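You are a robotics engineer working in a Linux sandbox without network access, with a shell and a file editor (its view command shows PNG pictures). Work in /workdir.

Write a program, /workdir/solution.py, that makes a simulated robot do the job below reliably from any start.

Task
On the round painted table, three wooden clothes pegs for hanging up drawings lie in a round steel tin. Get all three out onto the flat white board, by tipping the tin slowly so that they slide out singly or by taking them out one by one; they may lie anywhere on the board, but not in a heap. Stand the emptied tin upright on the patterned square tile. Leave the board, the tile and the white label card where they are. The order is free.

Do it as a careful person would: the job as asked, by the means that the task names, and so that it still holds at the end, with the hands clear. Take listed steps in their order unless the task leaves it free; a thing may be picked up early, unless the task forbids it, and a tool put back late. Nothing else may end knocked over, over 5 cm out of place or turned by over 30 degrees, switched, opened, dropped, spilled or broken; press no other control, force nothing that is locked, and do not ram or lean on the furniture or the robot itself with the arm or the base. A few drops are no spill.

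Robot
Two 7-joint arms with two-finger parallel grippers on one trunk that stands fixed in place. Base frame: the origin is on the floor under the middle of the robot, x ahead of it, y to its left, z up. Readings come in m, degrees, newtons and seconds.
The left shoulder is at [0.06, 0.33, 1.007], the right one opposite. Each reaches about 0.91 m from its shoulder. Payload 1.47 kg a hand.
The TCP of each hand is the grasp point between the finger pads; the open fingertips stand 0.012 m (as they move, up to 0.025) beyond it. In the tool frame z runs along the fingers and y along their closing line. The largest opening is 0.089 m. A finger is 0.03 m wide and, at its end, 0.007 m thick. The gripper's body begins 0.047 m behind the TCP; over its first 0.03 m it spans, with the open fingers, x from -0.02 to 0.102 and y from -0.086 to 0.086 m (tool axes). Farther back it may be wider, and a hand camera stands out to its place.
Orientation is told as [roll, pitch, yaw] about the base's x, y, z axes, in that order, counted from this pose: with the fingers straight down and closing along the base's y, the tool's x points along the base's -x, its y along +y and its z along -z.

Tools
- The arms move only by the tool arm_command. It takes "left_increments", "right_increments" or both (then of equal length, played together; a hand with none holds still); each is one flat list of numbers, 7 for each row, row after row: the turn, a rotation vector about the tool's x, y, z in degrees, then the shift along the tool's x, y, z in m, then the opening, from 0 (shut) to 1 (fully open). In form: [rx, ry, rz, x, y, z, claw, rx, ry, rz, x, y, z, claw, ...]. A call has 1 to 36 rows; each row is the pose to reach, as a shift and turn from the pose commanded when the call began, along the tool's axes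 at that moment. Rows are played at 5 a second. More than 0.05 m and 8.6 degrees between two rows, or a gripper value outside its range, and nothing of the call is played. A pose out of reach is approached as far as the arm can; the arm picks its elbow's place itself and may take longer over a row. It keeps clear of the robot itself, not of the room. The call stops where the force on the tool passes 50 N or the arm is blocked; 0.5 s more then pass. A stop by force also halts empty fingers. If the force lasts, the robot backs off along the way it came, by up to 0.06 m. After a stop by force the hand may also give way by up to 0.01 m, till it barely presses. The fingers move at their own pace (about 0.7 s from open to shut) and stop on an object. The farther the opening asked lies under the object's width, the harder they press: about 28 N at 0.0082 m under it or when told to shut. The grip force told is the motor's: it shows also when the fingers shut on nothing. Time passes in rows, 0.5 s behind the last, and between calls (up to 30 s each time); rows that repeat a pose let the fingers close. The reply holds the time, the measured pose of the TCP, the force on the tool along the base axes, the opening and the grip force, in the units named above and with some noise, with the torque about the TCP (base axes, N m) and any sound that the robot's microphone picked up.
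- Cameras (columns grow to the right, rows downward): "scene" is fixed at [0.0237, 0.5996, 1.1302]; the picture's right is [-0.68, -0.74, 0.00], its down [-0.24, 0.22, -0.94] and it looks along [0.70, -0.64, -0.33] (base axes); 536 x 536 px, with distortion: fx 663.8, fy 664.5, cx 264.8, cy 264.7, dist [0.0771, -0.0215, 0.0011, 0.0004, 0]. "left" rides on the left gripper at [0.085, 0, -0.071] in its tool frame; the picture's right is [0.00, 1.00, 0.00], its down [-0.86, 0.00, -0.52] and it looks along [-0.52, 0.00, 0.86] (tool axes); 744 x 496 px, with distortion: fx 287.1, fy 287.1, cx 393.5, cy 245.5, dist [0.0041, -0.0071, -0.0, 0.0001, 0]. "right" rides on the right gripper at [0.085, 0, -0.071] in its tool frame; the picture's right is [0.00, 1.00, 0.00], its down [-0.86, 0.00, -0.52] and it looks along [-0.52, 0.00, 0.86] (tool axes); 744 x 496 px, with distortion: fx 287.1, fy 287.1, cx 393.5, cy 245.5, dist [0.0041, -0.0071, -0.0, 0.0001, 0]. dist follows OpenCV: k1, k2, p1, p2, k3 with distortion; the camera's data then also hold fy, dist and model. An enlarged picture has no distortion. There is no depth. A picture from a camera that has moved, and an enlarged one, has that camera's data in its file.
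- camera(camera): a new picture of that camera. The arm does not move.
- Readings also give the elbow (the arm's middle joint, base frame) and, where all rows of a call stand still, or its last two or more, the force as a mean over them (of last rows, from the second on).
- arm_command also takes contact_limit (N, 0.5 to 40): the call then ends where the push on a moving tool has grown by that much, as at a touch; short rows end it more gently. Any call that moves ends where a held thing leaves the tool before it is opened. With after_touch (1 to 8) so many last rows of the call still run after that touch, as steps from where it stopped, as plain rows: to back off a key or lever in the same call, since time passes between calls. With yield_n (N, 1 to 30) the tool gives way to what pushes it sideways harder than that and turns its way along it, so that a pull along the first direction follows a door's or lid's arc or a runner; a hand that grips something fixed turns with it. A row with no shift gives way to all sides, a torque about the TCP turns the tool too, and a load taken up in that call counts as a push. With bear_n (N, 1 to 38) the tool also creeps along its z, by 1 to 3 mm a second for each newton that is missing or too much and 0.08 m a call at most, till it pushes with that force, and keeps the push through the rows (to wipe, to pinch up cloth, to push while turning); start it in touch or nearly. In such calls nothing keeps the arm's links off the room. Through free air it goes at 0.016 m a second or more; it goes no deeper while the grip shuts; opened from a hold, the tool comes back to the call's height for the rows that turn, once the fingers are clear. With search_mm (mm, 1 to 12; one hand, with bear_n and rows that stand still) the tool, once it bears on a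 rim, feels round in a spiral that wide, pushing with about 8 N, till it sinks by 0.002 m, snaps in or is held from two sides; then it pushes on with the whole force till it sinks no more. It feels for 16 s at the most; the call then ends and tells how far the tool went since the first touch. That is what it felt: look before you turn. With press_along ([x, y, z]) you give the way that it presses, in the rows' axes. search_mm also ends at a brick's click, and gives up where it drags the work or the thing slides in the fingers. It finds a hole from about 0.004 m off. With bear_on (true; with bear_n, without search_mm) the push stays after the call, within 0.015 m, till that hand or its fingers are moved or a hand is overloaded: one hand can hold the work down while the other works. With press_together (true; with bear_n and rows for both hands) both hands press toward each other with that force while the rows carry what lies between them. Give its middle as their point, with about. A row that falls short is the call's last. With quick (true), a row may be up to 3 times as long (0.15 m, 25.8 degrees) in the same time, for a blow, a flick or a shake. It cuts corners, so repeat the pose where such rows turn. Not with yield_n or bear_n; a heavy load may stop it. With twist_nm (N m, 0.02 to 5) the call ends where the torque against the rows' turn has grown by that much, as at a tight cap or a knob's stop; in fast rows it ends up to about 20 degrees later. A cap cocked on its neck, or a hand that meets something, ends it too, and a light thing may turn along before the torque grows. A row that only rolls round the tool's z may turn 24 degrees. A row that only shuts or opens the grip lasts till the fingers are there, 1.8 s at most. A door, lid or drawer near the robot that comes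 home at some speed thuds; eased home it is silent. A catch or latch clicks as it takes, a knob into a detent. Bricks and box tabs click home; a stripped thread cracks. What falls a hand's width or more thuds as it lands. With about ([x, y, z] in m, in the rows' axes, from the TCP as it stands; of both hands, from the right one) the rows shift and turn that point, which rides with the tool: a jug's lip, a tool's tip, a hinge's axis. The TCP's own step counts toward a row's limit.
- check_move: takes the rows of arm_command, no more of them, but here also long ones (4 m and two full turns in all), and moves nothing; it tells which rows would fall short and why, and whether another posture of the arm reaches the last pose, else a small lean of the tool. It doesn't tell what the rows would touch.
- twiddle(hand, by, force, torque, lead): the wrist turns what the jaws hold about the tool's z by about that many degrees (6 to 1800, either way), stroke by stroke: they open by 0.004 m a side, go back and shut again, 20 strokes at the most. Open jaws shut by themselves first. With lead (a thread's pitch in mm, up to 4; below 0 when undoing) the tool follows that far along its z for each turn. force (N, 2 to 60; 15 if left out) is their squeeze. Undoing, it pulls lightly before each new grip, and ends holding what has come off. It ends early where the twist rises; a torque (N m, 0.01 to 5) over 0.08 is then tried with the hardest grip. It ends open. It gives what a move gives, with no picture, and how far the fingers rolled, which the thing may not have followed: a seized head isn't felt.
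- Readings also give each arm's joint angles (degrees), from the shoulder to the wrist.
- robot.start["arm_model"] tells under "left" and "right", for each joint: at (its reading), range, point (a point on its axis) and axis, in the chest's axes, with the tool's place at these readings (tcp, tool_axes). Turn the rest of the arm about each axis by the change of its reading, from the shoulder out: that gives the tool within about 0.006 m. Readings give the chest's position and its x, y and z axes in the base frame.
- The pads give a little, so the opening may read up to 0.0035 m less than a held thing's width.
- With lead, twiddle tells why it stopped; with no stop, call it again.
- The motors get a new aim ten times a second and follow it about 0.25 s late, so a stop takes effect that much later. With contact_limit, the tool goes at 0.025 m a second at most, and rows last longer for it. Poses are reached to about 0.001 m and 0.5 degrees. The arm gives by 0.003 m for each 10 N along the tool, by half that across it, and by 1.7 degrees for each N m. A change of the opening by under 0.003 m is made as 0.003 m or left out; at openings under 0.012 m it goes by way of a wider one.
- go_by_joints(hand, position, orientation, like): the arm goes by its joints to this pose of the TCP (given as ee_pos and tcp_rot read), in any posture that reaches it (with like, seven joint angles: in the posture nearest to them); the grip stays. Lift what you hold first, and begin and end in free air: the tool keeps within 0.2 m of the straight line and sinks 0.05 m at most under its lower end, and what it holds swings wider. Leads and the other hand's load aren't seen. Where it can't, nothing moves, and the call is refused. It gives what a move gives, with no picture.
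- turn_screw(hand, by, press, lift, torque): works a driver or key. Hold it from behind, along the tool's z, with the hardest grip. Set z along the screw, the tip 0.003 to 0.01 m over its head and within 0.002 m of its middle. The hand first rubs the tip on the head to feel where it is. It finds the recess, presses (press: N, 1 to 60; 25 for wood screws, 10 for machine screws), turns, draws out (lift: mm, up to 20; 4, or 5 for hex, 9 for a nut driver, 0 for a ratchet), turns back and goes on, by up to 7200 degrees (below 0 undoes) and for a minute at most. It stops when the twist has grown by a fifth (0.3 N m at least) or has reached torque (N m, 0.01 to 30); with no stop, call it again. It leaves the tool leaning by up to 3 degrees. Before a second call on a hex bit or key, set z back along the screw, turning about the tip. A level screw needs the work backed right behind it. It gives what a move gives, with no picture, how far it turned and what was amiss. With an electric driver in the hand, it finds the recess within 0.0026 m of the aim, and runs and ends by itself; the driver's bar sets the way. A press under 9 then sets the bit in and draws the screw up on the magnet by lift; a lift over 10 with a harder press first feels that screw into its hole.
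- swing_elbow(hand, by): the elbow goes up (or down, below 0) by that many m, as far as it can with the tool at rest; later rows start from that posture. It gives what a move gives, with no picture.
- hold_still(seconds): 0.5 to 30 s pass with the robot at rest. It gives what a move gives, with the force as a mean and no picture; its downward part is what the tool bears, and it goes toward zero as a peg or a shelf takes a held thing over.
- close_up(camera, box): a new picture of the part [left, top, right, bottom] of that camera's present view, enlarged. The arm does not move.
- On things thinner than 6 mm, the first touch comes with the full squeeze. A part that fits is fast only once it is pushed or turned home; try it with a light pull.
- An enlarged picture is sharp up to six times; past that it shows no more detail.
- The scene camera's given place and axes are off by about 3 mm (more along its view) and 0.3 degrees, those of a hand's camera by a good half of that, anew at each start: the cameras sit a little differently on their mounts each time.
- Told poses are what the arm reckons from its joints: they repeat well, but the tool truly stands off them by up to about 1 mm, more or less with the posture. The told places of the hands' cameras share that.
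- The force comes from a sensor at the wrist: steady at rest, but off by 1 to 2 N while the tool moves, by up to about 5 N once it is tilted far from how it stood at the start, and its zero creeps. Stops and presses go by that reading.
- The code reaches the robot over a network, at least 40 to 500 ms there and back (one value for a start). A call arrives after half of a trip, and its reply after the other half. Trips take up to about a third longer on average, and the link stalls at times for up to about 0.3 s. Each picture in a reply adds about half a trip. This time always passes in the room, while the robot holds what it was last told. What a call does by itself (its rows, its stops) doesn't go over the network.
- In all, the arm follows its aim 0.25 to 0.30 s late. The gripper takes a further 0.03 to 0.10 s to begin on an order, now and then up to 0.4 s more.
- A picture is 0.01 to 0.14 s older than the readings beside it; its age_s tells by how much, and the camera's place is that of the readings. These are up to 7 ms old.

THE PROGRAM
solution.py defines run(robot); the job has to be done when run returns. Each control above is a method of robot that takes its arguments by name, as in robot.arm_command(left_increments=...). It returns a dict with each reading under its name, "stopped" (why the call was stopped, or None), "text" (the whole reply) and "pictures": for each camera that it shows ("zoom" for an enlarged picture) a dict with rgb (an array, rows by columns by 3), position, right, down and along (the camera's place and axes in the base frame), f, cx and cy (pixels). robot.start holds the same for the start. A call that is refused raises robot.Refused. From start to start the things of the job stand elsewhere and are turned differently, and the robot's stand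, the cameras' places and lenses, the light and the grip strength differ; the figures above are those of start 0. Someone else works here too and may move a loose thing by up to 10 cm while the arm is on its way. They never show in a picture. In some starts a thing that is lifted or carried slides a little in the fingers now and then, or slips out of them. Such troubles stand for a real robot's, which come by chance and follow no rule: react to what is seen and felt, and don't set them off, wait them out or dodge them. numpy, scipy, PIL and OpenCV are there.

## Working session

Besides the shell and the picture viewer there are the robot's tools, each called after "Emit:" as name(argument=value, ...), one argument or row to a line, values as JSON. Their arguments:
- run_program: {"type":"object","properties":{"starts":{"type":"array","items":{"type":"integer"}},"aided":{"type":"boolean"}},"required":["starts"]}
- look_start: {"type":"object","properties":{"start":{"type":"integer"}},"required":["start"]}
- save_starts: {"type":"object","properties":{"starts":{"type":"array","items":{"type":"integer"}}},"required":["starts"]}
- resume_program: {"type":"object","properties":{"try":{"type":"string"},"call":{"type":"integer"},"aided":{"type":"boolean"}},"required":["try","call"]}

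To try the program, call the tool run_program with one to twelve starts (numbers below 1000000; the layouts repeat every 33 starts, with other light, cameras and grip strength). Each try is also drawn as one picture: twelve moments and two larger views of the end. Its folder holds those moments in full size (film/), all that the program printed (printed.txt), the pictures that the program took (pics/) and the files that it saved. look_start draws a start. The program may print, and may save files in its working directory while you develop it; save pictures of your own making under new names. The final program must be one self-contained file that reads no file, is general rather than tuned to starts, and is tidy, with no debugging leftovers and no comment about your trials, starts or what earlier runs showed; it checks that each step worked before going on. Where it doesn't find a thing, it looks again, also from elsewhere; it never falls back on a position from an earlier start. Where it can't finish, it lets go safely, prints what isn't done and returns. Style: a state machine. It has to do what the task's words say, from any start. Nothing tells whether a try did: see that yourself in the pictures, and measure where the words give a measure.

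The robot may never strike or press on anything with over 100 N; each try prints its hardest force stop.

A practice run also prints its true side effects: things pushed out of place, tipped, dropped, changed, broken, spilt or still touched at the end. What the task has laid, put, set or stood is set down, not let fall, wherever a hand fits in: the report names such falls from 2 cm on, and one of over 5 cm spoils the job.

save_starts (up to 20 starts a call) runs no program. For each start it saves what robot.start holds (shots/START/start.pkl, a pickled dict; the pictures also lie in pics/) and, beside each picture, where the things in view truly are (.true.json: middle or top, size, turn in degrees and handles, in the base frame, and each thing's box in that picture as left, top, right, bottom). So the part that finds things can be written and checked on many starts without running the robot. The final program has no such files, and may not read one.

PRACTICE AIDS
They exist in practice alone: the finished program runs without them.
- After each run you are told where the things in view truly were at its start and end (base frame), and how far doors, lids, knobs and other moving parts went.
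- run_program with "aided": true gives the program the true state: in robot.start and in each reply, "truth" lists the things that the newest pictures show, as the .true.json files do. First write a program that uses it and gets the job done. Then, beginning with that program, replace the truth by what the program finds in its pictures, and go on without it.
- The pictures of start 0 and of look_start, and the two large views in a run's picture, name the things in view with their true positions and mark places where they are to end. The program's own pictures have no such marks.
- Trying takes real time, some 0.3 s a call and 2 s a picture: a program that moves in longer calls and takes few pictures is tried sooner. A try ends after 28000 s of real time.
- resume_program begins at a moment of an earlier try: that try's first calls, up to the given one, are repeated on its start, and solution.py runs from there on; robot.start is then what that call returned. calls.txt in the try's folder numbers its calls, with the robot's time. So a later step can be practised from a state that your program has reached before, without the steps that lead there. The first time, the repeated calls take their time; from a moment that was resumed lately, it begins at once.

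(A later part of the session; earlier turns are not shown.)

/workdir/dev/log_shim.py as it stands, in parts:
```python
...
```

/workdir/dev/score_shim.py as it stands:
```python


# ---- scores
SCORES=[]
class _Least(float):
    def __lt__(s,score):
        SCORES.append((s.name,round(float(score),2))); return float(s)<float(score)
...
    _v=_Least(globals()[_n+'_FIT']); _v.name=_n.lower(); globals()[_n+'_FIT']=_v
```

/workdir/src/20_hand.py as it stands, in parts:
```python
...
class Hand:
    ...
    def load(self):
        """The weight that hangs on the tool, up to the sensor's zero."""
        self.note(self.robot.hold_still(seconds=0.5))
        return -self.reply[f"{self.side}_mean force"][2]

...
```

```bash
cd /workdir && cat src/30_vision.py
```

```text
# ---------------------------------------------------------------- seeing

class View:
    """A picture of a hand's camera, and which part of it the hand leaves free."""

    def __init__(self, picture, pose, opening):
        self.position = np.array(picture["position"], float)
        self.axes = np.array([picture["right"], picture["down"], picture["along"]], float)
        self.focal = picture["f"], picture.get("fy", picture["f"])
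        self.middle = picture["cx"], picture["cy"]
        self.distortion = picture.get("dist", np.zeros(5))
        self.colours = picture["rgb"].astype(np.float32)
        self.pose = pose
        self.free = np.ones(self.colours.shape[:2], np.float32)
        inner, end = opening / 2 - 0.001, 0.013 * (opening / FULL_OPENING) ** 2
        profile = (inner, end), (inner + 0.012, end), (inner + 0.025, 0.05), (0.1, 0.1), (inner, 0.1)
        for side in (-1, 1):
            finger = [(x, side * y, -back) for x in (-0.018, 0.018) for y, back in profile]
            self.free[self.covered_by(pose.tip + np.array(finger) @ pose.axes.T)] = 0

    def project(self, points):
        """The column and row of points; far outside the picture for those the camera cannot see."""
        right, down, along = np.moveaxis((points - self.position) @ self.axes.T, -1, 0)
        ahead = along > 0.25 * np.hypot(right, down)
        x, y = (value / np.where(ahead, along, 1.0) for value in (right, down))
        k1, k2, p1, p2, k3 = self.distortion
        r2 = np.minimum(x * x + y * y, 3.0)
        gain = 1 + r2 * (k1 + r2 * (k2 + r2 * k3))
        column = self.middle[0] + self.focal[0] * (x * gain + 2 * p1 * x * y + p2 * (r2 + 2 * x * x))
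        row = self.middle[1] + self.focal[1] * (y * gain + 2 * p2 * x * y + p1 * (r2 + 2 * y * y))
        return np.where(ahead[..., None], np.stack([column, row], axis=-1), -1e4).astype(np.float32)

    def sample(self, image, points):
        """What an image of this view shows at a two-dimensional array of points."""
        return cv2.remap(image, self.project(points), None, cv2.INTER_LINEAR)

    def covered_by(self, *bodies):
        """The pixels within the convex hull of some sets of points."""
        pixels = self.project(np.concatenate(bodies))
        pixels = pixels[pixels[:, 0] > -1e4]
        mask = np.zeros(self.free.shape, np.uint8)
        if len(pixels) > 2:
            cv2.fillConvexPoly(mask, cv2.convexHull(np.round(pixels).astype(np.int32)), 1)
        return mask > 0

    def without(self, *bodies):
        """This view, with the pixels within the convex hull of some sets of points left out."""
        view = copy(self)
        view.free = self.free * ~self.covered_by(*bodies)
        return view

    def box_around(self, points):
        """The part of the picture that shows some points: left, top, right, bottom."""
        pixels = np.clip(self.project(points), 0, self.free.shape[::-1])
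        return [int(edge) for edge in (*pixels.min(axis=0), *pixels.max(axis=0))]

    def centre_on_fingers(self):
        """Correct the camera's sideways place by the mirror line of the open fingers in the picture."""
        step, shifts = 0.0002, np.arange(-50, 51)
        back, across = np.meshgrid(np.arange(0.012, 0.05, 0.0005), step * np.arange(-400, 401), indexing="ij")
        face = self.pose.tip + np.dstack([np.full_like(back, FINGER_WIDTH / 2), across, -back]) @ self.pose.axes.T
        shade = np.minimum(self.sample(self.colours.max(axis=2), face), 90)
        slope = ndimage.gaussian_filter(shade, 2, order=(0, 1)) * (np.abs(np.abs(across) - 0.043) < 0.02)
        likeness = np.array([-(slope * np.roll(slope[:, ::-1], shift, axis=1)).sum() for shift in shifts])
        offsets = -shifts * step / 2
        self.position = self.position + self.axes[0] * offsets[np.argmax(likeness / (1 + (offsets / 0.003) ** 2))]


class Edges:
    """The edges of a view, redrawn as from straight above for all that lies at one height.

    Each place holds a strength of up to 1 and the doubled direction, as its cosine and sine.
    """
    FAINT = 0.15

    def __init__(self, view, centre, reach, step, height):
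        places = grid(centre, reach, step / 2)
        points = at_level(places, height)
        seen = cv2.erode(view.sample(view.free, points), np.ones((5, 5))) > 0.99
        smooth = cv2.GaussianBlur(np.log(view.sample(view.colours, points) + 30), (0, 0), 0.7)
        field = ((cv2.Sobel(smooth, -1, 1, 0) + 1j * cv2.Sobel(smooth, -1, 0, 1)) ** 2).sum(axis=2)
        field *= seen / (np.abs(field) + self.FAINT)
        layers = np.dstack([field.real, field.imag, np.abs(field), seen]).astype(np.float32)
        self.cos, self.sin, self.strength, self.seen = cv2.split(cv2.GaussianBlur(layers, (0, 0), 1.2)[::2, ::2])
        self.places, self.step = places[::2, ::2], step

    def mean(self, layer, offsets, weights=1.0):
        """For each place, the weighted mean of a layer at some offsets from it."""
        half = int(np.abs(offsets).max() / self.step) + 2
        kernel = np.zeros((2 * half + 1,) * 2, np.float32)
        corner, rest = np.divmod(offsets / self.step + half, 1)
        for shift in product((0, 1), repeat=2):
            columns, rows = (corner + shift).astype(int).T
            np.add.at(kernel, (rows, columns), weights * np.where(shift, rest, 1 - rest).prod(axis=1))
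        return cv2.filter2D(layer, -1, kernel / len(offsets), borderType=cv2.BORDER_CONSTANT)

    def match(self, outline):
        """For each place, how well what is seen of a closed outline laid there runs along edges."""
        tangent = (np.roll(outline, -1, axis=0) - np.roll(outline, 1, axis=0)) @ [1, 1j]
        normal = -(tangent / np.abs(tangent)) ** 2
        found = self.mean(self.cos, outline, normal.real) + self.mean(self.sin, outline, normal.imag)
        return found / np.maximum(self.mean(self.seen, outline), 0.55)

    def busy(self, radius):
        """For each place, how thickly edges lie in a disc around it."""
        disc = grid(np.zeros(2), radius, self.step).reshape(-1, 2)
        disc = disc[np.linalg.norm(disc, axis=1) <= radius]
        return self.mean(self.strength, disc) / np.maximum(self.mean(self.seen, disc), 0.4)

    def summit(self, scores, near, within):
        """The best score within some distance of a point, and its place to a fraction of the grid."""
        scores = np.where(np.linalg.norm(self.places - near, axis=-1) <= within, scores, 0)
        index = np.unravel_index(scores.argmax(), scores.shape)
        around = tuple(slice(max(i - 2, 0), i + 3) for i in index)
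        weights = np.maximum(scores[around] - 0.85 * scores[index], 0)[..., None] + 1e-9
        return float(scores[index]), (weights * self.places[around]).sum(axis=(0, 1)) / weights.sum()


def best_of(found):
    return max(found, key=lambda each: each[0])


def find_table(view, near, within):
    """The middle of the round table top, or None."""
    edges = Edges(view, near, within + TABLE_RADIUS, 0.005, TABLE_TOP)
    score, centre = edges.summit(edges.match(circle(TABLE_RADIUS)), near, within)
    return centre if score > TABLE_FIT else None


def match_tin(view, near, within, foot):
    """How well, and where, the circles of rim and floor of a tin with its foot at a height show."""
    rim, floor = (Edges(view, near, within + 0.08, 0.002, foot + up) for up in (TIN_HEIGHT, TIN_FLOOR))
    scores = 0.65 * rim.match(circle(TIN_RIM_RADIUS)) + 0.35 * floor.match(circle(TIN_FLOOR_RADIUS))
    score, centre = rim.summit(scores, near, within)
    return score, Tin(centre, foot)


def find_tin(view, near, within, tile):
    """The upright tin, on the table or on the tile; or None."""
    score, tin = match_tin(view, near, within, TABLE_TOP)
    if tile is not None and tile.gap(tin.centre) < 0.05:
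        raised = match_tin(view, tin.centre, 0.02, tile.top)
        score, tin = raised if tile.gap(tin.centre) < 0 else best_of([raised, (score, tin)])
    return tin if score > TIN_FIT else None


def find_held_tin(view, expected):
    """The tin in the fingers, which may hang lower than expected; or None."""
    feet = expected.foot - np.arange(-0.006, 0.03, 0.003)
    score, tin = best_of(match_tin(view, expected.centre, 0.02, foot) for foot in feet)
    return tin if score > HELD_TIN_FIT else None


def match_block(view, size, near, within, patterned):
    """How well, and where, a flat box shows whose top is either patterned or plain."""
    edges = Edges(view, near, within + 0.6 * np.hypot(*size[:2]), 0.002 if patterned else 0.003, TABLE_TOP + size[2])
    busy = edges.busy(0.42 * size[1])
    fit = np.minimum(busy / 0.6, 1) if patterned else 1 - 0.6 * busy
    score, centre, yaw = best_of(
        (*edges.summit(fit * edges.match(Block(np.zeros(2), yaw, size).outline(80)), near, within), yaw)
        for yaw in (range(0, 90, 4) if size[0] == size[1] else range(0, 180, 2)))
    return score, Block(centre, yaw, size)


def find_board(view, near, within, tin):
    score, board = match_block(view.without(*tin.body()), BOARD_SIZE, near, within, patterned=False)
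    return board if score > BOARD_FIT else None


def find_tile(view, near, within, tin, board):
    score, tile = match_block(view.without(*tin.body()).without(*board.body()), TILE_SIZE, near, within, patterned=True)
    return tile if score > TILE_FIT else None


def follow_tile(view, tile, tin, board):
    """The tile where it shows near its last place; else, as when the tin covers it, that last place."""
    covered = tile.gap(tin.centre) < TIN_FLOOR_RADIUS
    return tile if covered else find_tile(view, tile.centre, 0.11, tin, board) or tile


class Wood:
    """Where a view shows a peg's wood: warm in hue and sharply darker than what lies close by.

    The other brown things are left out: the board's edge, the tile and the tin's shiny wall.
    """
    PARTS = ((-0.037, 0.0, -0.005, 0.005), (0.0, 0.037, -0.005, 0.005),
             (-0.030, 0.030, -0.013, -0.008), (-0.030, 0.030, 0.008, 0.013),
             (-0.048, -0.040, -0.006, 0.006), (0.040, 0.048, -0.006, 0.006))

    def __init__(self, view, scene, near):
        self.view, self.scene = view, scene
        self.millimetre = 0.001 * view.focal[0] / np.linalg.norm(at_level(near, TABLE_TOP) - view.position)
        table = view.covered_by(at_level(scene.table + circle(TABLE_RADIUS - 0.006), TABLE_TOP))
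        tin = scene.tin
        tin_floor = (view.covered_by(tin.ring(TIN_FLOOR_RADIUS - 0.002, tin.floor))
                     & view.covered_by(tin.ring(TIN_RIM_RADIUS - 0.003, tin.top)))
        known = table & ~view.covered_by(*tin.body()) & ~self.border(scene.board)
        if scene.tile is not None:
            known &= ~view.covered_by(*scene.tile.grown(0.004).body())
        self.known = view.free * (known | tin_floor)
        white = np.percentile(view.colours[table & (view.free > 0)], 85, axis=0)
        red, _, blue = cv2.split(np.log((view.colours + 10) / (white + 10)).astype(np.float32))
        darker = cv2.dilate(np.where(self.known > 0, blue, -9), self.disc(15)) - blue
        warmer = cv2.GaussianBlur(red - blue, (0, 0), 0.7 * self.millimetre) + 0.09 * tin_floor.astype(np.float32)
        wood = np.clip((darker - 0.3) / 0.25, 0, 1) * np.clip((warmer - 0.06) / 0.12, 0, 1) * self.known
        self.wood = cv2.morphologyEx(wood, cv2.MORPH_CLOSE, self.disc(6))
        self.probes = np.array([list(product(np.linspace(x0, x1, 10), np.linspace(y0, y1, 4)))
                                for x0, x1, y0, y1 in self.PARTS]).reshape(-1, 2)

    def disc(self, millimetres):
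        return cv2.getStructuringElement(cv2.MORPH_ELLIPSE, (int(millimetres * self.millimetre) | 1,) * 2)

    def border(self, block):
        inner = at_level(block.grown(-0.004).outline(), block.top)
        return self.view.covered_by(*block.grown(0.002).body()) & ~self.view.covered_by(inner)

    def scores(self, layers, centres, yaw):
        """How much pegs at some places are wood in both halves, with none beside or beyond them."""
        places = centres[:, None] + self.probes @ np.array([unit(yaw), unit(yaw + 90)])
        points = at_level(places, self.scene.support(centres)[:, None] + 0.6 * PEG_SIZE[2])
        wood, known = self.view.sample(layers, points).reshape(len(centres), len(self.PARTS), -1, 2).mean(axis=2).T
        back, front, right, left, behind, ahead = wood / np.maximum(known, 0.6)
        beside = 0.25 * np.maximum(right, left) + 0.65 * np.minimum(right, left)
        return np.sqrt(back * front) - beside - 0.45 * (behind + ahead)

    def best_peg(self, near, within):
        layers = cv2.GaussianBlur(np.dstack([self.wood * self.known, self.known]), (0, 0), self.millimetre)
        places = grid(near, within, 0.003)
        woody = self.view.sample(layers, at_level(places, TABLE_TOP + 0.011))[..., 0] > 0.4
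        places = places[ndimage.binary_dilation(woody) & (np.linalg.norm(places - near, axis=-1) < within)]
        if not len(places):
            return None
        yaws = np.arange(0, 180, 6)
        scores = np.array([self.scores(layers, places[:30000], yaw) for yaw in yaws])
        turn, place = np.unravel_index(scores.argmax(), scores.shape)
        first = np.array([*places[place], yaws[turn]])
        fit = optimize.minimize(lambda x: -self.scores(layers, x[None, :2], x[2])[0], first, method="Nelder-Mead",
                                options=dict(initial_simplex=first + np.eye(4, 3) * [0.002, 0.002, 3], maxfev=150))
        centre = fit.x[:2]
        return Block(centre, fit.x[2], PEG_SIZE, float(self.scene.support(centre))) if -float(fit.fun) > PEG_FIT else None

    def leave_out(self, peg):
        self.known[self.view.covered_by(*peg.grown(0.001).body())] = 0


def find_pegs(view, scene, near, within):
    """The pegs around a point, the plainest first."""
    wood, pegs = Wood(view, scene, near), []
    while len(pegs) < PEG_COUNT and (peg := wood.best_peg(near, within)):
        pegs.append(peg)
        wood.leave_out(peg)
    return pegs
```

```bash
cd /workdir && cat src/40_plan.py
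```

```text
# ---------------------------------------------------------------- planning

@dataclass(eq=False)
class Scene:
    """Where the things were last seen."""
    table: np.ndarray = None
    board: Block = None
    tile: Block = None
    tin: Tin = None
    pegs: tuple = ()

    @property
    def travel_height(self):
        """The lowest height at which fingers or a held peg pass over everything."""
        return self.tin.top + 0.009

    def support(self, places):
        """The height of what a peg at some places would lie on."""
        return np.select([self.tin.holds(places), self.board.gap(places) < 0],
                         [self.tin.floor, self.board.top], TABLE_TOP)

    def is_laid(self, peg):
        """Whether a peg lies well on the board and on no other peg."""
        apart = all(other.gap(peg.outline()).min() > -0.002 for other in self.pegs if other is not peg)
        return apart and self.board.gap(peg.outline()).max() < -0.003

    def tin_is_stood(self):
        return self.tile is not None and distance(self.tin.centre, self.tile.centre) < 0.014

    def room(self, peg, points):
        """The least gap between points that come straight down and all but a peg."""
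        gaps = [TABLE_RADIUS - distance(points.mean(axis=0), self.table)]
        for block in (self.board, self.tile, *self.pegs):
            if block is not None and block is not peg and block.top > peg.foot + 0.002:
                gaps += list(block.gap(points[points[:, 2] < block.top + 0.002]))
        tin = self.tin
        low = points[points[:, 2] < tin.top + 0.003]
        radii = np.linalg.norm(low[:, :2] - tin.centre, axis=1)
        wall = tin.radius(low[:, 2]) - radii if tin.holds(peg.centre) else radii - TIN_RIM_RADIUS - 0.002
        return min(gaps + list(wall - TIN_WALL / 2))


@dataclass(eq=False)
class Grip:
    """A way to take a peg: the hand's pose, its opening, and the room that the fingers have."""
    pose: Pose
    opening: float
    room: float

    @property
    def fits(self):
        return self.room > 0.0012


def finger_points(pose, opening):
    """Points on the outside of both fingers."""
    local = [(x * FINGER_WIDTH / 2, side * (opening / 2 + y), -up)
             for side in (-1, 1) for x in (-1, -0.5, 0, 0.5, 1)
             for up, y in ((0.0, 0.0), *FINGER_PROFILE)]
    return pose.tip + np.array(local) @ pose.axes.T


def plan_peg_grip(scene, arm, peg, pitch=0):
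    """The grip on a peg that leaves the fingers most room."""
    heading, rated = nearest_turn(peg.yaw, arm.azimuth(peg.centre), 180), []
    for roll, along, left, right in product((0, -10, 10), (0, -0.008, 0.008, -0.016, 0.016, -0.023, 0.023),
                                            *[(0.002, 0.0035, 0.006)] * 2):
        opening = PEG_SIZE[1] + left + right
        place = peg.centre + along * unit(heading) + (left - right) / 2 * unit(heading + 90)
        pose = Pose(at_level(place, peg.foot), heading, pitch, roll)
        points = finger_points(pose, opening)
        rise = (peg.foot - points[:, 2].min()) * UP
        room = min(scene.room(peg, points + rise), left, right)
        merit = room + 0.05 * (left + right) - 0.1 * abs(along) - 0.00015 * abs(roll)
        rated.append((merit, Grip(pose.shifted(rise), opening, room)))
    return best_of(rated)[1]


def plan_peg_slide(scene, peg):
    """The short slide that takes a peg farthest from all around it: the room it then has, and the shift."""
    shifts = np.concatenate([circle(length, 16) for length in (0.012, 0.022)])
    return best_of((scene.room(peg, at_level(peg.outline() + shift, peg.foot)), shift) for shift in shifts)


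def easiest_first(scene, arm, pegs):
    """Pegs that can be gripped, the nearest to the board first; then those that can best be slid free."""
    def rank(peg):
        access = 1.0 if plan_peg_grip(scene, arm, peg).fits else plan_peg_slide(scene, peg)[0]
        return -access, distance(peg.centre, scene.board.centre)
    return sorted(pegs, key=rank)


def plan_peg_place(scene, arm, lying):
    """A free place on the board for the next peg, leaving the nearer ones for those to come."""
    board = scene.board
    yaw = nearest_turn(board.yaw, arm.azimuth(board.centre), 90)
    steps = [np.arange(-side / 2, side / 2, 0.004) for side in board.size[:2]]
    centres = board.centre + np.array(list(product(*steps))) @ board.frame
    outlines = centres[:, None] + Block(np.zeros(2), yaw, PEG_SIZE).outline()
    cost = np.linalg.norm(centres - arm.shoulder, axis=1)
    cost += 20 * np.maximum(0.020 + board.gap(outlines).max(axis=1), 0)
    cost += 20 * np.maximum(TIN_RIM_RADIUS + 0.03 - np.linalg.norm(outlines - scene.tin.centre, axis=2).min(axis=1), 0)
    for peg in lying:
        cost += 20 * np.maximum(0.019 - peg.gap(outlines).min(axis=1), 0)
    for _ in range(PEG_COUNT - len(lying)):
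        place = Block(centres[cost.argmin()], yaw, PEG_SIZE, board.top)
        cost += 20 * np.maximum(0.023 - place.gap(outlines).min(axis=1), 0)
    return place


def carried_to(pose, peg, place):
    """The pose in which a peg that was taken in a pose lies at a place."""
    turned = replace(pose, heading=place.yaw)
    return turned.shifted([*(place.centre - pose.carries(peg.centre, turned)), place.foot - peg.foot])


def plan_peg_move(scene, arm, peg):
    """The most upright grip on a peg that also reaches a free place on the board, and that place; or None."""
    place = plan_peg_place(scene, arm, [other for other in scene.pegs
                                        if other is not peg and scene.board.gap(other.centre) < 0.04])
    for pitch in (0, 12, 24):
        grip = plan_peg_grip(scene, arm, peg, pitch)
        if arm.reaches(grip.pose, carried_to(grip.pose, peg, place)):
            return grip, place
    return None


def rim_pinch(arm, tin, turn, pitch):
    """A pinch of the tin's wall near the shoulder, with the hand turned toward the robot's middle."""
    depth, side, lean = PINCH_DEPTH, -arm.inward, np.radians(pitch)
    heading = arm.azimuth(tin.centre) + arm.inward * turn
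    ahead = (depth + FINGER_WIDTH / 2 * np.sin(lean)) * np.tan(lean) / 2
    across = tin.radius(tin.top - depth) - 0.001
    tip = tin.centre + ahead * unit(heading) - side * across * unit(heading + 90)
    return Pose(np.array([*tip, tin.top - depth]), heading, pitch, side * TIN_FLARE)


def plan_tin_move(scene, arm):
    """The most upright pinch that reaches both the tin and the tile: its turn and pitch, or None."""
    stood = Tin(scene.tile.centre, scene.tile.top)
    for style in ((90, 0), (55, 15), (45, 30), (40, 40)):
        pinches = [rim_pinch(arm, tin, *style) for tin in (scene.tin, stood)]
        if arm.reaches(*pinches, *(pinch.shifted(0.05 * UP) for pinch in pinches)):
            return style
    return None


def survey_pose(arm, table, number):
    """A pose in which the camera has the whole table in view; each number gives another."""
    aside, nearer, height = VIEWPOINTS[number % len(VIEWPOINTS)]
    azimuth = arm.azimuth(table)
    out = np.clip(distance(table, arm.shoulder) - nearer, 0.46, 0.55)
    camera = arm.shoulder + out * unit(azimuth) + arm.inward * aside * unit(azimuth + 90)
    heading = arm.azimuth(camera)
    pitch = 16 + np.degrees(np.arctan2((table - camera) @ unit(heading), height))
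    axes = Pose(np.zeros(3), heading, pitch).axes
    return Pose.of_tool(np.array([*camera, TABLE_TOP + height]) - axes @ CAMERA_IN_TOOL, axes, heading)
```

```bash
cd /workdir && cat src/50_job.py
```

```text
# ---------------------------------------------------------------- the state machine

class Job:
    """Each state is a method that does one step and returns the next state."""
    MOST_ATTEMPTS, MOST_MISSES = 24, 8
    RAISED = TABLE_TOP + 0.38
    # A tin that slides this far down has left the fingers before it can catch on the tile.
    TIN_CARRIED = TABLE_TOP + TILE_SIZE[2] + PINCH_DEPTH + 0.001

    def __init__(self, robot):
        self.robot = robot
        self.hand, self.idle = Hand(robot, "left"), Hand(robot, "right")
        self.scene = Scene()
        self.resume = self.get_ready
        self.attempts = self.misses = self.looks = 0
        self.tried = []
        self.peg = self.grip = self.place = self.pinch_style = self.empty_load = None

    def run(self):
        state = self.get_ready
        while state:
            try:
                state = state()
            except (Setback, self.robot.Refused) as setback:
                print(f"{state.__name__}: {setback}")
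                self.misses += 1
                state = self.get_clear if self.misses < 2 * self.MOST_MISSES else self.report

    # -- getting ready

    def get_ready(self):
        """Raise both hands, find the table, and choose the hand that is nearer to the tin."""
        views = [self.hand.look(), self.idle.look()]
        for hand in (self.hand, self.idle):
            hand.move(hand.aim.at_height(self.RAISED))
        for view in chain(views, self.views_around()):
            table = self.scene.table = find_table(view, np.array([0.5, 0.0]), 0.65)
            if table is not None:
                tins = (find_tin(each, table, TABLE_RADIUS, None) for each in (view, *views))
                work = next(filter(None, tins), Tin(table)).centre
                nearer = min(self.hand, self.idle, key=lambda hand: distance(hand.arm.shoulder, work))
                return self.take_over if nearer is self.hand else self.change_hands
        return self.report

    def views_around(self):
        for turn, hand in product((0, 25, -50), (self.hand, self.idle)):
            hand.move(replace(hand.aim, heading=hand.aim.heading + turn))
            yield hand.look()

    def change_hands(self):
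        self.hand, self.idle = self.idle, self.hand
        return self.take_over

    def take_over(self):
        """Park the idle arm, and unfold the working one with its elbow high, clear of the room."""
        hand, self.resume = self.hand, self.take_over
        self.idle.swing([0, -40, 0, 122, 0, 98, self.idle.joints[6]])
        swing, twist = hand.arm.swing_sign * hand.arm.azimuth(self.scene.table), hand.joints[2]
        hand.swing([swing - twist, 0, twist, 90, 0, 90, hand.joints[6]])
        hand.swing(hand.arm.posture(survey_pose(hand.arm, self.scene.table, 0)))
        self.resume = self.survey
        return self.survey

    # -- looking and choosing

    def go_to_viewpoint(self):
        """Another viewpoint serves after each fruitless look and after repeated misses."""
        hand = self.hand
        pose = survey_pose(hand.arm, self.scene.table, self.looks + self.misses // 2)
        hand.move(pose, opening=FULL_OPENING)
        posture = hand.arm.posture(pose)
        if posture is not None and np.abs(hand.joints - posture).max() > 8:
            hand.swing(posture)

    def survey(self):
        """Look over the whole table."""
        scene = self.scene
        self.go_to_viewpoint()
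        view = self.hand.look_closely(at_level(scene.table + circle(TABLE_RADIUS + 0.03), TABLE_TOP + 0.01))
        table = find_table(view, scene.table, 0.05)
        tin = table is not None and find_tin(view, table, TABLE_RADIUS, scene.tile)
        board = tin and find_board(view, table, TABLE_RADIUS - 0.05, tin)
        if not board:
            return self.look_elsewhere(otherwise=self.report)
        if scene.tile is None:
            tile = find_tile(view, table, TABLE_RADIUS, tin, board)
        else:
            tile = follow_tile(view, scene.tile, tin, board)
        self.scene = scene = Scene(table, board, tile, tin)
        scene.pegs = find_pegs(view, scene, table, TABLE_RADIUS)
        return self.choose

    def look_elsewhere(self, otherwise):
        self.looks += 1
        return self.survey if self.looks < len(VIEWPOINTS) else otherwise

    def choose(self):
        """First the pegs in the tin, then the tin, and last any peg that has strayed."""
        scene = self.scene
        if self.attempts >= self.MOST_ATTEMPTS or self.misses >= self.MOST_MISSES:
            return self.report
        pegs = [peg for peg in scene.pegs if not scene.is_laid(peg)]
        inside = [peg for peg in pegs if scene.tin.holds(peg.centre)]
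        tin_waits = scene.tile is not None and not scene.tin_is_stood()
        if inside or (pegs and not tin_waits):
            pegs = easiest_first(scene, self.hand.arm, inside or pegs)
            self.peg = pegs[len(self.tried) // 4 % len(pegs)]
            return self.approach_peg
        rest = self.approach_tin if tin_waits else self.report
        if len(scene.pegs) < PEG_COUNT or scene.tile is None:
            return self.look_elsewhere(otherwise=rest)
        return rest

    def out_of_reach(self, plan):
        """Hand the work over if the other arm has a plan for it."""
        if plan is None:
            raise Setback("out of reach")
        return self.change_hands

    # -- pegs

    def look_at_peg(self):
        """Find the chosen peg and what lies around it again, from close by."""
        scene, expected = self.scene, self.peg.centre
        view = self.hand.look()
        view.centre_on_fingers()
        if distance(scene.tin.centre, expected) < 0.11:
            scene.tin = find_tin(view, scene.tin.centre, 0.1, scene.tile) or scene.tin
        near = find_pegs(view, scene, expected, 0.07)
        self.peg = min(near, key=lambda peg: distance(peg.centre, expected), default=None)
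        if self.peg is None or distance(self.peg.centre, expected) > 0.04:
            raise Setback("the peg is no longer where it was")
        unseen = [peg for peg in scene.pegs if distance(peg.centre, expected) > 0.06
                  and all(distance(peg.centre, seen.centre) > 0.012 for seen in near)]
        scene.pegs = (near + unseen)[:PEG_COUNT]

    def approach_peg(self):
        """Come over the peg, then pick it if the fingers fit and slide it if not; neither thrice in vain."""
        hand, scene = self.hand, self.scene
        self.attempts, self.looks = self.attempts + 1, 0
        for look in range(4):
            plan = plan_peg_move(scene, hand.arm, self.peg)
            if plan is None:
                return self.out_of_reach(plan_peg_move(scene, self.idle.arm, self.peg))
            self.grip, self.place = plan
            above = self.grip.pose.at_height(scene.travel_height + 0.033)
            if look == 3 or (look and hand.is_near(above)):
                break
            hand.move(above)
            self.look_at_peg()
        first, second = (self.pick_peg, self.slide_peg) if self.grip.fits else (self.slide_peg, self.pick_peg)
        self.tried.append(second if self.tried[-2:] == [first, first] else first)
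        return self.tried[-1]

    def slide_peg(self):
        """Draw the peg into the open under the shut fingertips."""
        hand, peg, height = self.hand, self.peg, self.scene.travel_height
        _, shift = plan_peg_slide(self.scene, peg)
        place = peg.centre + 0.004 * shift / np.linalg.norm(shift)
        hand.move(replace(self.grip.pose, tip=at_level(place, height), roll=0), opening=0.0)
        hand.lower(peg.top - 0.007, peg.top + 0.004, push=3)
        if hand.pose.tip[2] > peg.top + 0.016:
            raise Setback("the fingers met something on their way down")
        hand.move(hand.aim.shifted(-0.003 * UP))
        hand.move(hand.aim.shifted(shift), speed=0.03)
        hand.move(hand.aim.at_height(height), speed=0.1)
        return self.survey

    def pick_peg(self):
        hand, grip, height = self.hand, self.grip, self.scene.travel_height
        floor = grip.pose.tip[2]
        hand.move(grip.pose.at_height(height), opening=grip.opening)
        hand.lower(floor - 0.007, floor + PEG_SIZE[2] + 0.003, push=3)
        if hand.pose.tip[2] > floor + 0.006:
            raise Setback("the fingers met something on their way down")
        hand.fingers(0.0)
        if not 0.007 < hand.opening < 0.016:
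            raise Setback("the fingers did not shut on one peg")
        grip.pose, self.tried = hand.aim, []
        hand.move(grip.pose.shifted((height - self.peg.foot) * UP), speed=0.1)
        return self.lay_peg

    def lay_peg(self):
        hand, goal = self.hand, carried_to(self.grip.pose, self.peg, self.place)
        hand.move(goal.at_height(hand.aim.tip[2]), speed=0.12)
        if not hand.holding:
            raise Setback("the peg has slipped out")
        hand.set_down(goal.tip[2])
        hand.let_go(self.scene.travel_height + 0.01)
        self.misses = 0
        return self.survey

    # -- the tin

    def look_at_tin(self):
        """Find the tin again from close by, and see that the tile is still in its place."""
        scene, view = self.scene, self.hand.look()
        tin = find_tin(view, scene.tin.centre, 0.11, scene.tile)
        if tin is None:
            raise Setback("the tin is no longer where it was")
        scene.tin = tin
        if distance(follow_tile(view, scene.tile, tin, scene.board).centre, scene.tile.centre) > 0.015:
            raise Setback("the tile is no longer where it was")

    def approach_tin(self):
        """Come over the tin's wall and plan its pinch."""
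        hand, scene = self.hand, self.scene
        self.attempts, self.looks = self.attempts + 1, 0
        for look in range(4):
            self.pinch_style = plan_tin_move(scene, hand.arm)
            if self.pinch_style is None:
                return self.out_of_reach(plan_tin_move(scene, self.idle.arm))
            above = rim_pinch(hand.arm, scene.tin, *self.pinch_style).at_height(scene.travel_height + 0.065)
            if look == 3 or (look and hand.is_near(above)):
                break
            hand.move(above)
            self.look_at_tin()
        return self.pick_tin

    def pick_tin(self):
        hand, scene = self.hand, self.scene
        pinch = rim_pinch(hand.arm, scene.tin, *self.pinch_style)
        hand.move(pinch.at_height(scene.travel_height + 0.003), opening=0.03)
        self.empty_load = hand.load()
        if hand.lower(pinch.tip[2], pinch.tip[2], push=4):
            raise Setback("the fingers met the tin")
        hand.fingers(0.0)
        if not 0.002 < hand.opening < 0.012:
            raise Setback("the fingers did not shut on the tin's wall")
        hand.move(pinch.shifted((self.TIN_CARRIED - scene.tin.foot) * UP), speed=0.05)
        return self.carry_tin

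    def carry_tin(self):
        """One short step toward the tile, after feeling and seeing that the tin still hangs free."""
        hand, tile = self.hand, self.scene.tile
        goal = rim_pinch(hand.arm, Tin(tile.centre, self.TIN_CARRIED), *self.pinch_style)
        left = distance(hand.aim.tip, goal.tip)
        if left < 0.001:
            return self.stand_tin
        weight = hand.load() - self.empty_load
        tin = find_held_tin(hand.look(), Tin(goal.carries(tile.centre, hand.aim), self.TIN_CARRIED))
        if weight < 1.5 or tin is None or tin.foot < tile.top + 0.004:
            raise Setback("the tin has slid down")
        hand.move(hand.aim.toward(goal, 1 / np.ceil(left / 0.025)), speed=0.06)
        return self.carry_tin

    def stand_tin(self):
        hand, tile = self.hand, self.scene.tile
        if not hand.holding:
            raise Setback("the tin has slipped out")
        hand.set_down(hand.aim.tip[2] - self.TIN_CARRIED + tile.top)
        hand.let_go(tile.top + TIN_HEIGHT + 0.015)
        self.misses = 0
        return self.survey

    # -- after a setback, and the end

    def get_clear(self):
        """Set down whatever is still held, let go, and rise above the things."""
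        hand = self.hand
        if hand.holding:
            hand.lower(TABLE_TOP - 0.01, hand.aim.tip[2], push=3.5)
        hand.let_go(max(hand.aim.tip[2], TABLE_TOP + 0.09))
        return self.resume

    def report(self):
        scene, left = self.scene, []
        laid = sum(map(scene.is_laid, scene.pegs))
        if laid < PEG_COUNT:
            left.append(f"only {laid} of the {PEG_COUNT} pegs were seen lying apart on the board")
        if not scene.tin_is_stood():
            left.append("the tin was not seen standing on the tile")
        print("Not done: " + "; ".join(left) + "." if left else "Done.")


def run(robot):
    Job(robot).run()
```

```bash
cd /workdir && ls runs/ && grep -H "SABOTAGE hand" runs/012*/log.txt; for r in runs/012*; do echo $r; cat $r/printed.txt | cut -c1-160 | head -12; done; cat build.sh; cat dev/sab_tin.py
```

```text
003_start0
004_start0
005_start12
005_start14
005_start25
005_start29
005_start4
005_start5
006_start29
007_start0
007_start1
007_start10
007_start11
007_start2
007_start3
007_start4
007_start5
007_start6
007_start7
007_start8
007_start9
008_start12
009_start13
009_start15
009_start16
009_start17
009_start18
009_start19
009_start20
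009_start21
009_start22
009_start23
009_start24
009_start25
010_start26
010_start27
010_start28
010_start30
010_start31
010_start32
011_start0
011_start1
011_start12
011_start2
011_start3
011_start31
011_start4
011_start5
012_start10
012_start14
012_start29
012_start5
012_start6
012_start7
012_start8
012_start9
runs/012_start10/log.txt:SABOTAGE hand
runs/012_start5/log.txt:SABOTAGE hand
runs/012_start7/log.txt:SABOTAGE hand
runs/012_start8/log.txt:SABOTAGE hand
runs/012_start10
carry_tin: the tin has slid down
pick_tin: the fingers did not shut on the tin's wall
carry_tin: the tin has slid down
Done.
runs/012_start14
carry_tin: the tin has slid down
carry_tin: the tin has slid down
Done.
runs/012_start29
carry_tin: the tin has slid down
carry_tin: the tin has slid down
Done.
runs/012_start5
carry_tin: the tin has slid down
carry_tin: the tin has slid down
Done.
runs/012_start6
pick_peg: the fingers did not shut on one peg
carry_tin: the tin has slid down
carry_tin: the tin has slid down
Done.
runs/012_start7
carry_tin: the tin has slid down
pick_tin: the fingers did not shut on the tin's wall
carry_tin: the tin has slid down
Done.
runs/012_start8
carry_tin: the tin has slid down
carry_tin: the tin has slid down
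Done.
runs/012_start9
carry_tin: the tin has slid down
carry_tin: the tin has slid down
Done.
#!/bin/sh
cd /workdir; cat src/*.py dev/score_shim.py dev/log_shim.py "$@" > solution.py; python -c "import ast;ast.parse(open('solution.py').read())" && echo built


# ---- practice tin drops, and a start with the farther hand
import random,zlib
_rng=random.Random(); _sab={'marks':None}
_carry=Job.carry_tin
def carry_tin(self):
    hand=self.hand
    if _sab['marks'] is None:
        _rng.seed(zlib.crc32(np.array(self.robot.start['pictures']['left']['rgb']).tobytes()))
        _sab['marks']=[_rng.uniform(.08,.125),_rng.uniform(.025,.07)]
    goal=rim_pinch(hand.arm,Tin(self.scene.tile.centre,self.TIN_CARRIED),*self.pinch_style); left=distance(hand.aim.tip,goal.tip)
    if _sab['marks'] and left<_sab['marks'][0]+.025:
        m=_sab['marks'].pop(0)
        if left>m: hand.move(hand.aim.toward(goal,1-m/left),speed=.06)
        _log('SABOTAGE tin',round(m,3)); hand.fingers(.022); hand.fingers(0.0)
    return _carry(self)
Job.carry_tin=carry_tin
_ready=Job.get_ready
def get_ready(self):
    state=_ready(self)
    if zlib.crc32(np.array(self.robot.start['pictures']['left']['rgb']).tobytes())%2 and state==self.take_over and abs(self.scene.table[1])<.2:
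        _log('SABOTAGE hand'); return self.change_hands
    return state
Job.get_ready=get_ready
```

```bash
cd /workdir && cat dev/brief.py dev/log_shim.py dev/score_shim.py; python dev/brief.py runs/012_start10 | cut -c1-200 | tail -70
```

```text
import sys,re,ast
def brief(path):
    prev={}
    for l in open(path):
        l=l.rstrip()
        if l.startswith('VIEW'):
            head,rest=l.split(' [',1); th=ast.literal_eval('['+rest)
            cur={}
            for n,c,y,t in th: cur.setdefault(n,[]).append((tuple(c),y,t))
            ch=[f"{n}{list(x[0])}y{x[1]:.0f}t{x[2]}" for n,v in cur.items() for x in v if not any(max(abs(a-b) for a,b in zip(x[0],p[0]))<0.0015 for p in prev.get(n,[]))]
            for n,v in cur.items(): prev[n]=v if len(v)>=len(prev.get(n,[])) else v+prev[n]
            yield head+' '+' '.join(ch)
        elif l.startswith('LOG'):
            if not FULL and re.search(r' (move|fingers|swing|load) .*stop= \[\]$',l): yield 'T'+l.split()[1]; continue
            if not FULL: l=re.sub(r' q=\[.*?\]','',l)
            l=l.replace('the force on the tool changed by as much as was asked','TOUCH'); l=re.sub(r'; the commanded.*','',l).replace(' stop= []','').replace('stop=stopped in ','').replace(' (left hand)','').replace(', ',',')
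            yield l[4:200]
        elif l.startswith('scores'): yield ' '.join(x for x in l.split() if x[:3] in('sco','peg') or FULL)
        else: yield l.replace('plan_peg_move','plan').replace('find_pegs','pegs')[:130]
FULL='-f' in sys.argv
if __name__=='__main__':
    a=[x for x in sys.argv if x!='-f']
    t0,t1=(float(a[2]),float(a[3])) if len(a)>2 else (0,1e9); t=0
    for l in brief(f'/workdir/runs/{a[1]}/log.txt'):
        m=re.match(r'T?(\d[\d.]+)',l)
        if m: t=float(m.group(1))
        if t0<=t<=t1 and not l.startswith('T') and l!='scores': print(l)


# ---- logging
import inspect,pickle
_logf=open('log.txt','w')
def _log(*a):
    _logf.write(' '.join(map(str,a))+'\n'); _logf.flush()
def _flush_scores():
    if SCORES: _log('scores',' '.join(f'{n}:{s}' for n,s in SCORES)); SCORES.clear()
def _stack(): return [f.function for f in inspect.stack(0)[2:12]]
_note=Hand.note
def _logged(self,reply):
    _flush_scores(); _note(self,reply); names=_stack()
    st=[n for n in names if hasattr(Job,n) and n not in('run','__init__')]
    extra=[l for l in reply['text'].split('\n') if ':' not in l or any(w in l for w in('sound','press','slid'))]
    _log(f"LOG {reply['time']:.1f} {self.side[0]} {st[0] if st else ''} {names[1] if names[0]=='play' else names[0]} tip={np.round(self.pose.tip,4).tolist()} hpr={np.round([self.pose.heading,self.pose.pitch,self.pose.roll],1).tolist()} q={self.joints.round().astype(int).tolist()} F={reply[self.side+'_contact_force']} w={self.opening} g={reply[self.side+'_grip_force']} stop={(reply['stopped'] or '')[:160]} {extra if reply['time']>0 else ''}")
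Hand.note=_logged
_run=run
_last={'t':0}
class _Spy:
    def __init__(s,robot): s._r=robot
    def __getattr__(s,n):
        a=getattr(s._r,n)
        if n in('camera','close_up'):
            def f(**k):
                r=a(**k); _last['r']=r; _last['side']=k['camera']; return r
            return f
        return a
def run(robot):
    _run(_Spy(robot)); _flush_scores()
_views=[0]
_view_init=View.__init__
def _saved_view(self,picture,pose,opening):
    _flush_scores(); names=_stack(); _view_init(self,picture,pose,opening)
    if names[:2]==['look','look_closely']: return
    tag=next((n for n in names if n in('get_ready','survey','approach_peg','lay_peg','approach_tin','carry_tin')),'other').replace('approach','pick')
    truth=_last['r'].get('truth',[]); _views[0]+=1
    pickle.dump(dict(picture={k:x for k,x in picture.items() if k!='rgb'},png=cv2.imencode('.png',picture['rgb'])[1],truth=truth,tcp=pose.tcp,axes=pose.axes,opening=opening,tag=tag,side=_last['side']),open(f'view{_views[0]:03d}.pkl','wb'))
    _log('VIEW',_views[0],tag,_last['r'].get('time',''),[(t['name'][:3],t['centre'],t['yaw'],t['tilt']) for t in truth if t['name'].split()[-1] in('peg','bath','tile','panel','label')])
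View.__init__=_saved_view
def _wrap(name,show):
    f=globals()[name]
    def g(*a):
        r=f(*a); _log(name,show(r,*a)); return r
    globals()[name]=g
_b=lambda p:f'({p.centre[0]:.3f},{p.centre[1]:.3f},{p.foot:.3f} y{getattr(p,"yaw",0):.0f})'
_wrap('find_pegs',lambda r,*a:' '.join(map(_b,r)))
_wrap('find_held_tin',lambda r,*a:r and _b(r))
_wrap('plan_tin_move',lambda r,*a:r)
_wrap('plan_peg_move',lambda r,s,a,p:r and f'{_b(p)} p{r[0].pose.pitch} r{r[0].pose.roll} o{r[0].opening:.4f} off{distance(r[0].pose.tip,p.centre):.3f} room{r[0].room:.4f} -> {_b(r[1])}')
_print=print
def print(*a): _log('PRINT',*a); _print(*a)


# ---- scores
SCORES=[]
class _Least(float):
    def __lt__(s,score):
        SCORES.append((s.name,round(float(score),2))); return float(s)<float(score)
for _n in ('TABLE','TIN','BOARD','TILE','HELD_TIN','PEG'):
    _v=_Least(globals()[_n+'_FIT']); _v.name=_n.lower(); globals()[_n+'_FIT']=_vTraceback (most recent call last):
  File "/workdir/dev/brief.py", line 24, in <module>
    for l in brief(f'/workdir/runs/{a[1]}/log.txt'):
             ~~~~~^^^^^^^^^^^^^^^^^^^^^^^^^^^^^^^^^
  File "/workdir/dev/brief.py", line 4, in brief
    for l in open(path):
             ~~~~^^^^^^
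FileNotFoundError: [Errno 2] No such file or directory: '/workdir/runs/runs/012_start10/log.txt'
```

```bash
cd /workdir && python dev/brief.py 012_start10 | cut -c1-190 | tail -62; echo ------; python dev/brief.py 012_start7 | grep -B14 -A6 "did not shut" | cut -c1-190
```

```text
115.7 r pick_tin lower tip=[0.4992,0.1051,0.73] hpr=[79.2,39.9,-8.2] F=[0.0,-1.0,-0.4] w=0.03 g=0.1
VIEW 11 carry_tin  ult[0.558, 0.079, 0.764]y172t0
find_held_tin (0.557,0.077,0.739 y0)
VIEW 12 carry_tin  ult[0.579, 0.085, 0.764]y171t0
find_held_tin (0.579,0.084,0.739 y0)
VIEW 13 carry_tin  ult[0.601, 0.092, 0.764]y171t0
find_held_tin (0.601,0.091,0.739 y0)
VIEW 14 carry_tin  ult[0.622, 0.099, 0.763]y170t0
find_held_tin (0.624,0.097,0.736 y0)
VIEW 15 carry_tin  ult[0.644, 0.106, 0.764]y170t0
find_held_tin (0.643,0.104,0.739 y0)
SABOTAGE tin 0.106
VIEW 16 carry_tin  ult[0.675, 0.111, 0.73]y169t0
find_held_tin (0.668,0.109,0.712 y0)
PRINT carry_tin: the tin has slid down
VIEW 17 survey  
pegs (0.575,-0.106,0.717 y-0) (0.578,-0.140,0.717 y-1) (0.575,-0.070,0.717 y-1)
plan_tin_move (40, 40)
scores peg:0.66 peg:0.69 peg:0.59
VIEW 18 pick_tin  
plan_tin_move (40, 40)
160.8 r pick_tin lower tip=[0.616,0.14,0.73] hpr=[75.8,39.9,-8.3] F=[-0.1,-1.2,-0.1] w=0.0296 g=0.1
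PRINT pick_tin: the fingers did not shut on the tin's wall
VIEW 19 survey  ult[0.6, 0.105, 0.73]y169t0
pegs (0.575,-0.105,0.717 y-0) (0.575,-0.070,0.717 y0) (0.579,-0.139,0.717 y-2)
plan_tin_move (40, 40)
scores peg:0.76 peg:0.71 peg:0.72
VIEW 20 pick_tin  
plan_tin_move (40, 40)
179.9 r pick_tin lower tip=[0.54,0.1306,0.7301] hpr=[78.8,40.1,-8.7] F=[-0.3,-1.2,-0.4] w=0.0296 g=0.1
VIEW 21 carry_tin  ult[0.597, 0.106, 0.764]y169t0
find_held_tin (0.597,0.104,0.739 y0)
VIEW 22 carry_tin  ult[0.619, 0.111, 0.764]y169t0
find_held_tin (0.619,0.110,0.739 y0)
VIEW 23 carry_tin  ult[0.642, 0.117, 0.764]y168t0
find_held_tin (0.642,0.115,0.739 y0)
VIEW 24 carry_tin  ult[0.664, 0.122, 0.764]y167t0
find_held_tin (0.664,0.120,0.739 y0)
VIEW 25 carry_tin  ult[0.686, 0.127, 0.764]y167t0
find_held_tin (0.686,0.126,0.739 y0)
SABOTAGE tin 0.044
VIEW 26 carry_tin  ult[0.736, 0.128, 0.738]y154t3
find_held_tin (0.739,0.126,0.712 y0)
PRINT carry_tin: the tin has slid down
207.5 r get_clear lower tip=[0.6744,0.1672,0.7615] hpr=[75.1,40.1,-8.6] F=[-0.6,-0.9,0.1] w=0.0032 g=25.5 row 6 (right hand): TOUCH
VIEW 27 survey  
pegs (0.575,-0.070,0.717 y-0) (0.575,-0.105,0.717 y-0) (0.588,-0.140,0.717 y-2)
plan_tin_move (40, 40)
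scores peg:0.74 peg:0.74 peg:0.68
VIEW 28 pick_tin  
plan_tin_move (40, 40)
226.9 r pick_tin lower tip=[0.6773,0.1586,0.7382] hpr=[74.3,40.0,-8.6] F=[-0.5,-1.5,-0.1] w=0.0296 g=0.0
VIEW 29 carry_tin  ult[0.737, 0.136, 0.756]y160t5
find_held_tin (0.742,0.136,0.727 y0)
VIEW 30 carry_tin  ult[0.756, 0.145, 0.757]y159t5
find_held_tin (0.763,0.145,0.727 y0)
237.7 r stand_tin lower tip=[0.7178,0.1768,0.7585] hpr=[73.9,39.9,-8.6] F=[-0.4,-1.4,-2.1] w=0.0056 g=27.5 row 3 (right hand): TOUCH
239.6 r stand_tin lower tip=[0.717,0.1778,0.7566] hpr=[74.0,39.8,-8.6] F=[-0.2,-0.9,-0.9] w=0.0056 g=27.6 row 6 (right hand): TOUCH
VIEW 31 survey  ult[0.779, 0.16, 0.738]y159t0
pegs (0.578,-0.141,0.717 y-0) (0.575,-0.106,0.717 y-0) (0.575,-0.070,0.717 y-1)
PRINT Done.
scores peg:0.7 peg:0.65 peg:0.6
------
find_held_tin (0.658,0.198,0.739 y0)
VIEW 14 carry_tin  ult[0.677, 0.188, 0.762]y-179t1
find_held_tin (0.680,0.190,0.739 y0)
SABOTAGE tin 0.109
VIEW 15 carry_tin  ult[0.71, 0.18, 0.734]y177t4
find_held_tin (0.712,0.182,0.715 y0)
PRINT carry_tin: the tin has slid down
VIEW 16 survey  
pegs (0.582,-0.050,0.717 y-0) (0.585,-0.016,0.717 y0) (0.580,-0.084,0.717 y-0)
plan_tin_move (90, 0)
scores peg:0.8 peg:0.79 peg:0.78
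VIEW 17 pick_tin  
plan_tin_move (90, 0)
188.5 l pick_tin lower tip=[0.6503,0.1959,0.7297] hpr=[-102.6,0.0,8.4] F=[-0.2,0.2,-0.1] w=0.0297 g=0.0
PRINT pick_tin: the fingers did not shut on the tin's wall
VIEW 18 survey  ult[0.633, 0.174, 0.73]y177t0
pegs (0.582,-0.050,0.717 y-0) (0.580,-0.085,0.717 y-0) (0.586,-0.016,0.717 y-0)
plan_tin_move (90, 0)
scores peg:0.77 peg:0.77 peg:0.75
VIEW 19 pick_tin  
plan_tin_move (90, 0)
```

```bash
cd /workdir && ls runs/009_start13 | head -30; cat > dev/t_end.py <<'E'
import sys,glob,pickle,numpy as np
for r in sorted(glob.glob('/workdir/runs/'+sys.argv[1]+'*')):
    tile=tin=None
    for f in sorted(glob.glob(r+'/view*.pkl')):
        for t in pickle.load(open(f,'rb'))['truth']:
            if t['name']=='painted tile': tile=t['centre']
            if t['name']=='ultrasonic bath': tin=t['centre']
    if tile and tin: print(r[-12:],np.round(1000*np.hypot(tile[0]-tin[0],tile[1]-tin[1]),1),tin[2])
E
python dev/t_end.py 009; python dev/t_end.py 011;python dev/t_end.py 012
```

```text
calls.txt
film
film.png
log.txt
pics
printed.txt
solution.py
view001.pkl
view002.pkl
view003.pkl
view004.pkl
view005.pkl
view006.pkl
view007.pkl
view008.pkl
view009.pkl
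view010.pkl
view011.pkl
view012.pkl
view013.pkl
view014.pkl
view015.pkl
view016.pkl
view017.pkl
view018.pkl
view019.pkl
view020.pkl
view021.pkl
view022.pkl
view023.pkl
/009_start13 5.1 0.738
/009_start15 2.2 0.738
/009_start16 0.0 0.738
/009_start17 4.5 0.738
/009_start18 5.0 0.738
/009_start19 2.2 0.738
/009_start20 2.2 0.738
/009_start21 2.8 0.738
/009_start22 1.0 0.738
/009_start23 5.8 0.738
/009_start24 4.0 0.738
/009_start25 2.2 0.738
s/011_start0 216.8 0.745
s/011_start1 4.1 0.738
/011_start12 1.0 0.738
s/011_start2 2.2 0.738
s/011_start3 3.6 0.738
/011_start31 3.2 0.738
s/011_start4 2.0 0.738
s/011_start5 3.0 0.738
/012_start10 13.3 0.738
/012_start14 2.2 0.738
/012_start29 5.0 0.738
s/012_start5 2.8 0.738
s/012_start6 1.4 0.738
s/012_start7 4.5 0.738
s/012_start8 1.0 0.738
s/012_start9 0.0 0.738
```

```bash
cd /workdir && sed -i 's/self.tile.centre) < 0.014/self.tile.centre) < 0.011/' src/40_plan.py && grep -n "0.011" src/40_plan.py && cat dev/sab_drop.py && ./build.sh dev/sab_drop.py
```

```text
30:        return self.tile is not None and distance(self.tin.centre, self.tile.centre) < 0.011


# ---- practice drops
import random,zlib
_rng=random.Random(); _sab={'n':0,'tin':0}
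_lay=Job.lay_peg
def _drop_moving(hand,start,goal,s):
    way=np.linalg.norm(goal.tip-start.tip); n=int(np.ceil(way/.024))+1
    poses=[start.toward(goal,x) for x in np.linspace(0,1,n+1)[1:]]
    k=min(int(round(s*n)),n-1)
    tcp,axes,rows=start.tcp,start.axes,[]
    for i,p in enumerate(poses):
        rows+=[*Rotation.from_matrix(axes.T@p.axes).as_rotvec(degrees=True),*(axes.T@(p.tcp-tcp)),0.35 if i>=k else 0]
    hand.claw=.35; hand.note(hand.robot.arm_command(**{hand.side+'_increments':list(map(float,rows))})); hand.aim=hand.pose if hand.reply['stopped'] else goal
def lay_peg(self):
    hand,sc=self.hand,self.scene
    if _sab['n']==0: _rng.seed(zlib.crc32(np.array(self.robot.start['pictures']['left']['rgb']).tobytes()))
    start,goal=hand.aim,carried_to(self.grip.pose,self.peg,self.place).at_height(hand.aim.tip[2])
    if not sc.tin.holds(self.peg.centre) or _sab['n']>=3: return _lay(self)
    _sab['n']+=1
    shares=np.linspace(0,1,200); pts=np.array([start.carries(self.peg.centre,start.toward(goal,s)) for s in shares])
    kind=_rng.choice(KINDS)
    if kind=='rim': s=shares[np.abs(np.linalg.norm(pts-sc.tin.centre,axis=1)-_rng.uniform(.054,.072)).argmin()]
    elif kind=='edge': s=shares[np.abs(sc.board.gap(pts)-_rng.uniform(-.006,.012)).argmin()]
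    elif kind=='any': s=_rng.uniform(0,.8)
    elif kind=='moving': s=_rng.uniform(0.1,.7)
    else: return _lay(self)
    _log('SABOTAGE',kind,round(s,2))
    if kind=='moving' and abs(goal.heading-start.heading)<40: _drop_moving(hand,start,goal,s)
    else: hand.move(start.toward(goal,s),speed=.12); hand.fingers(.03)
    self.misses=-1
    raise Setback('sabotage '+kind)
Job.lay_peg=lay_peg
KINDS=['rim','edge','edge','moving']
built
```

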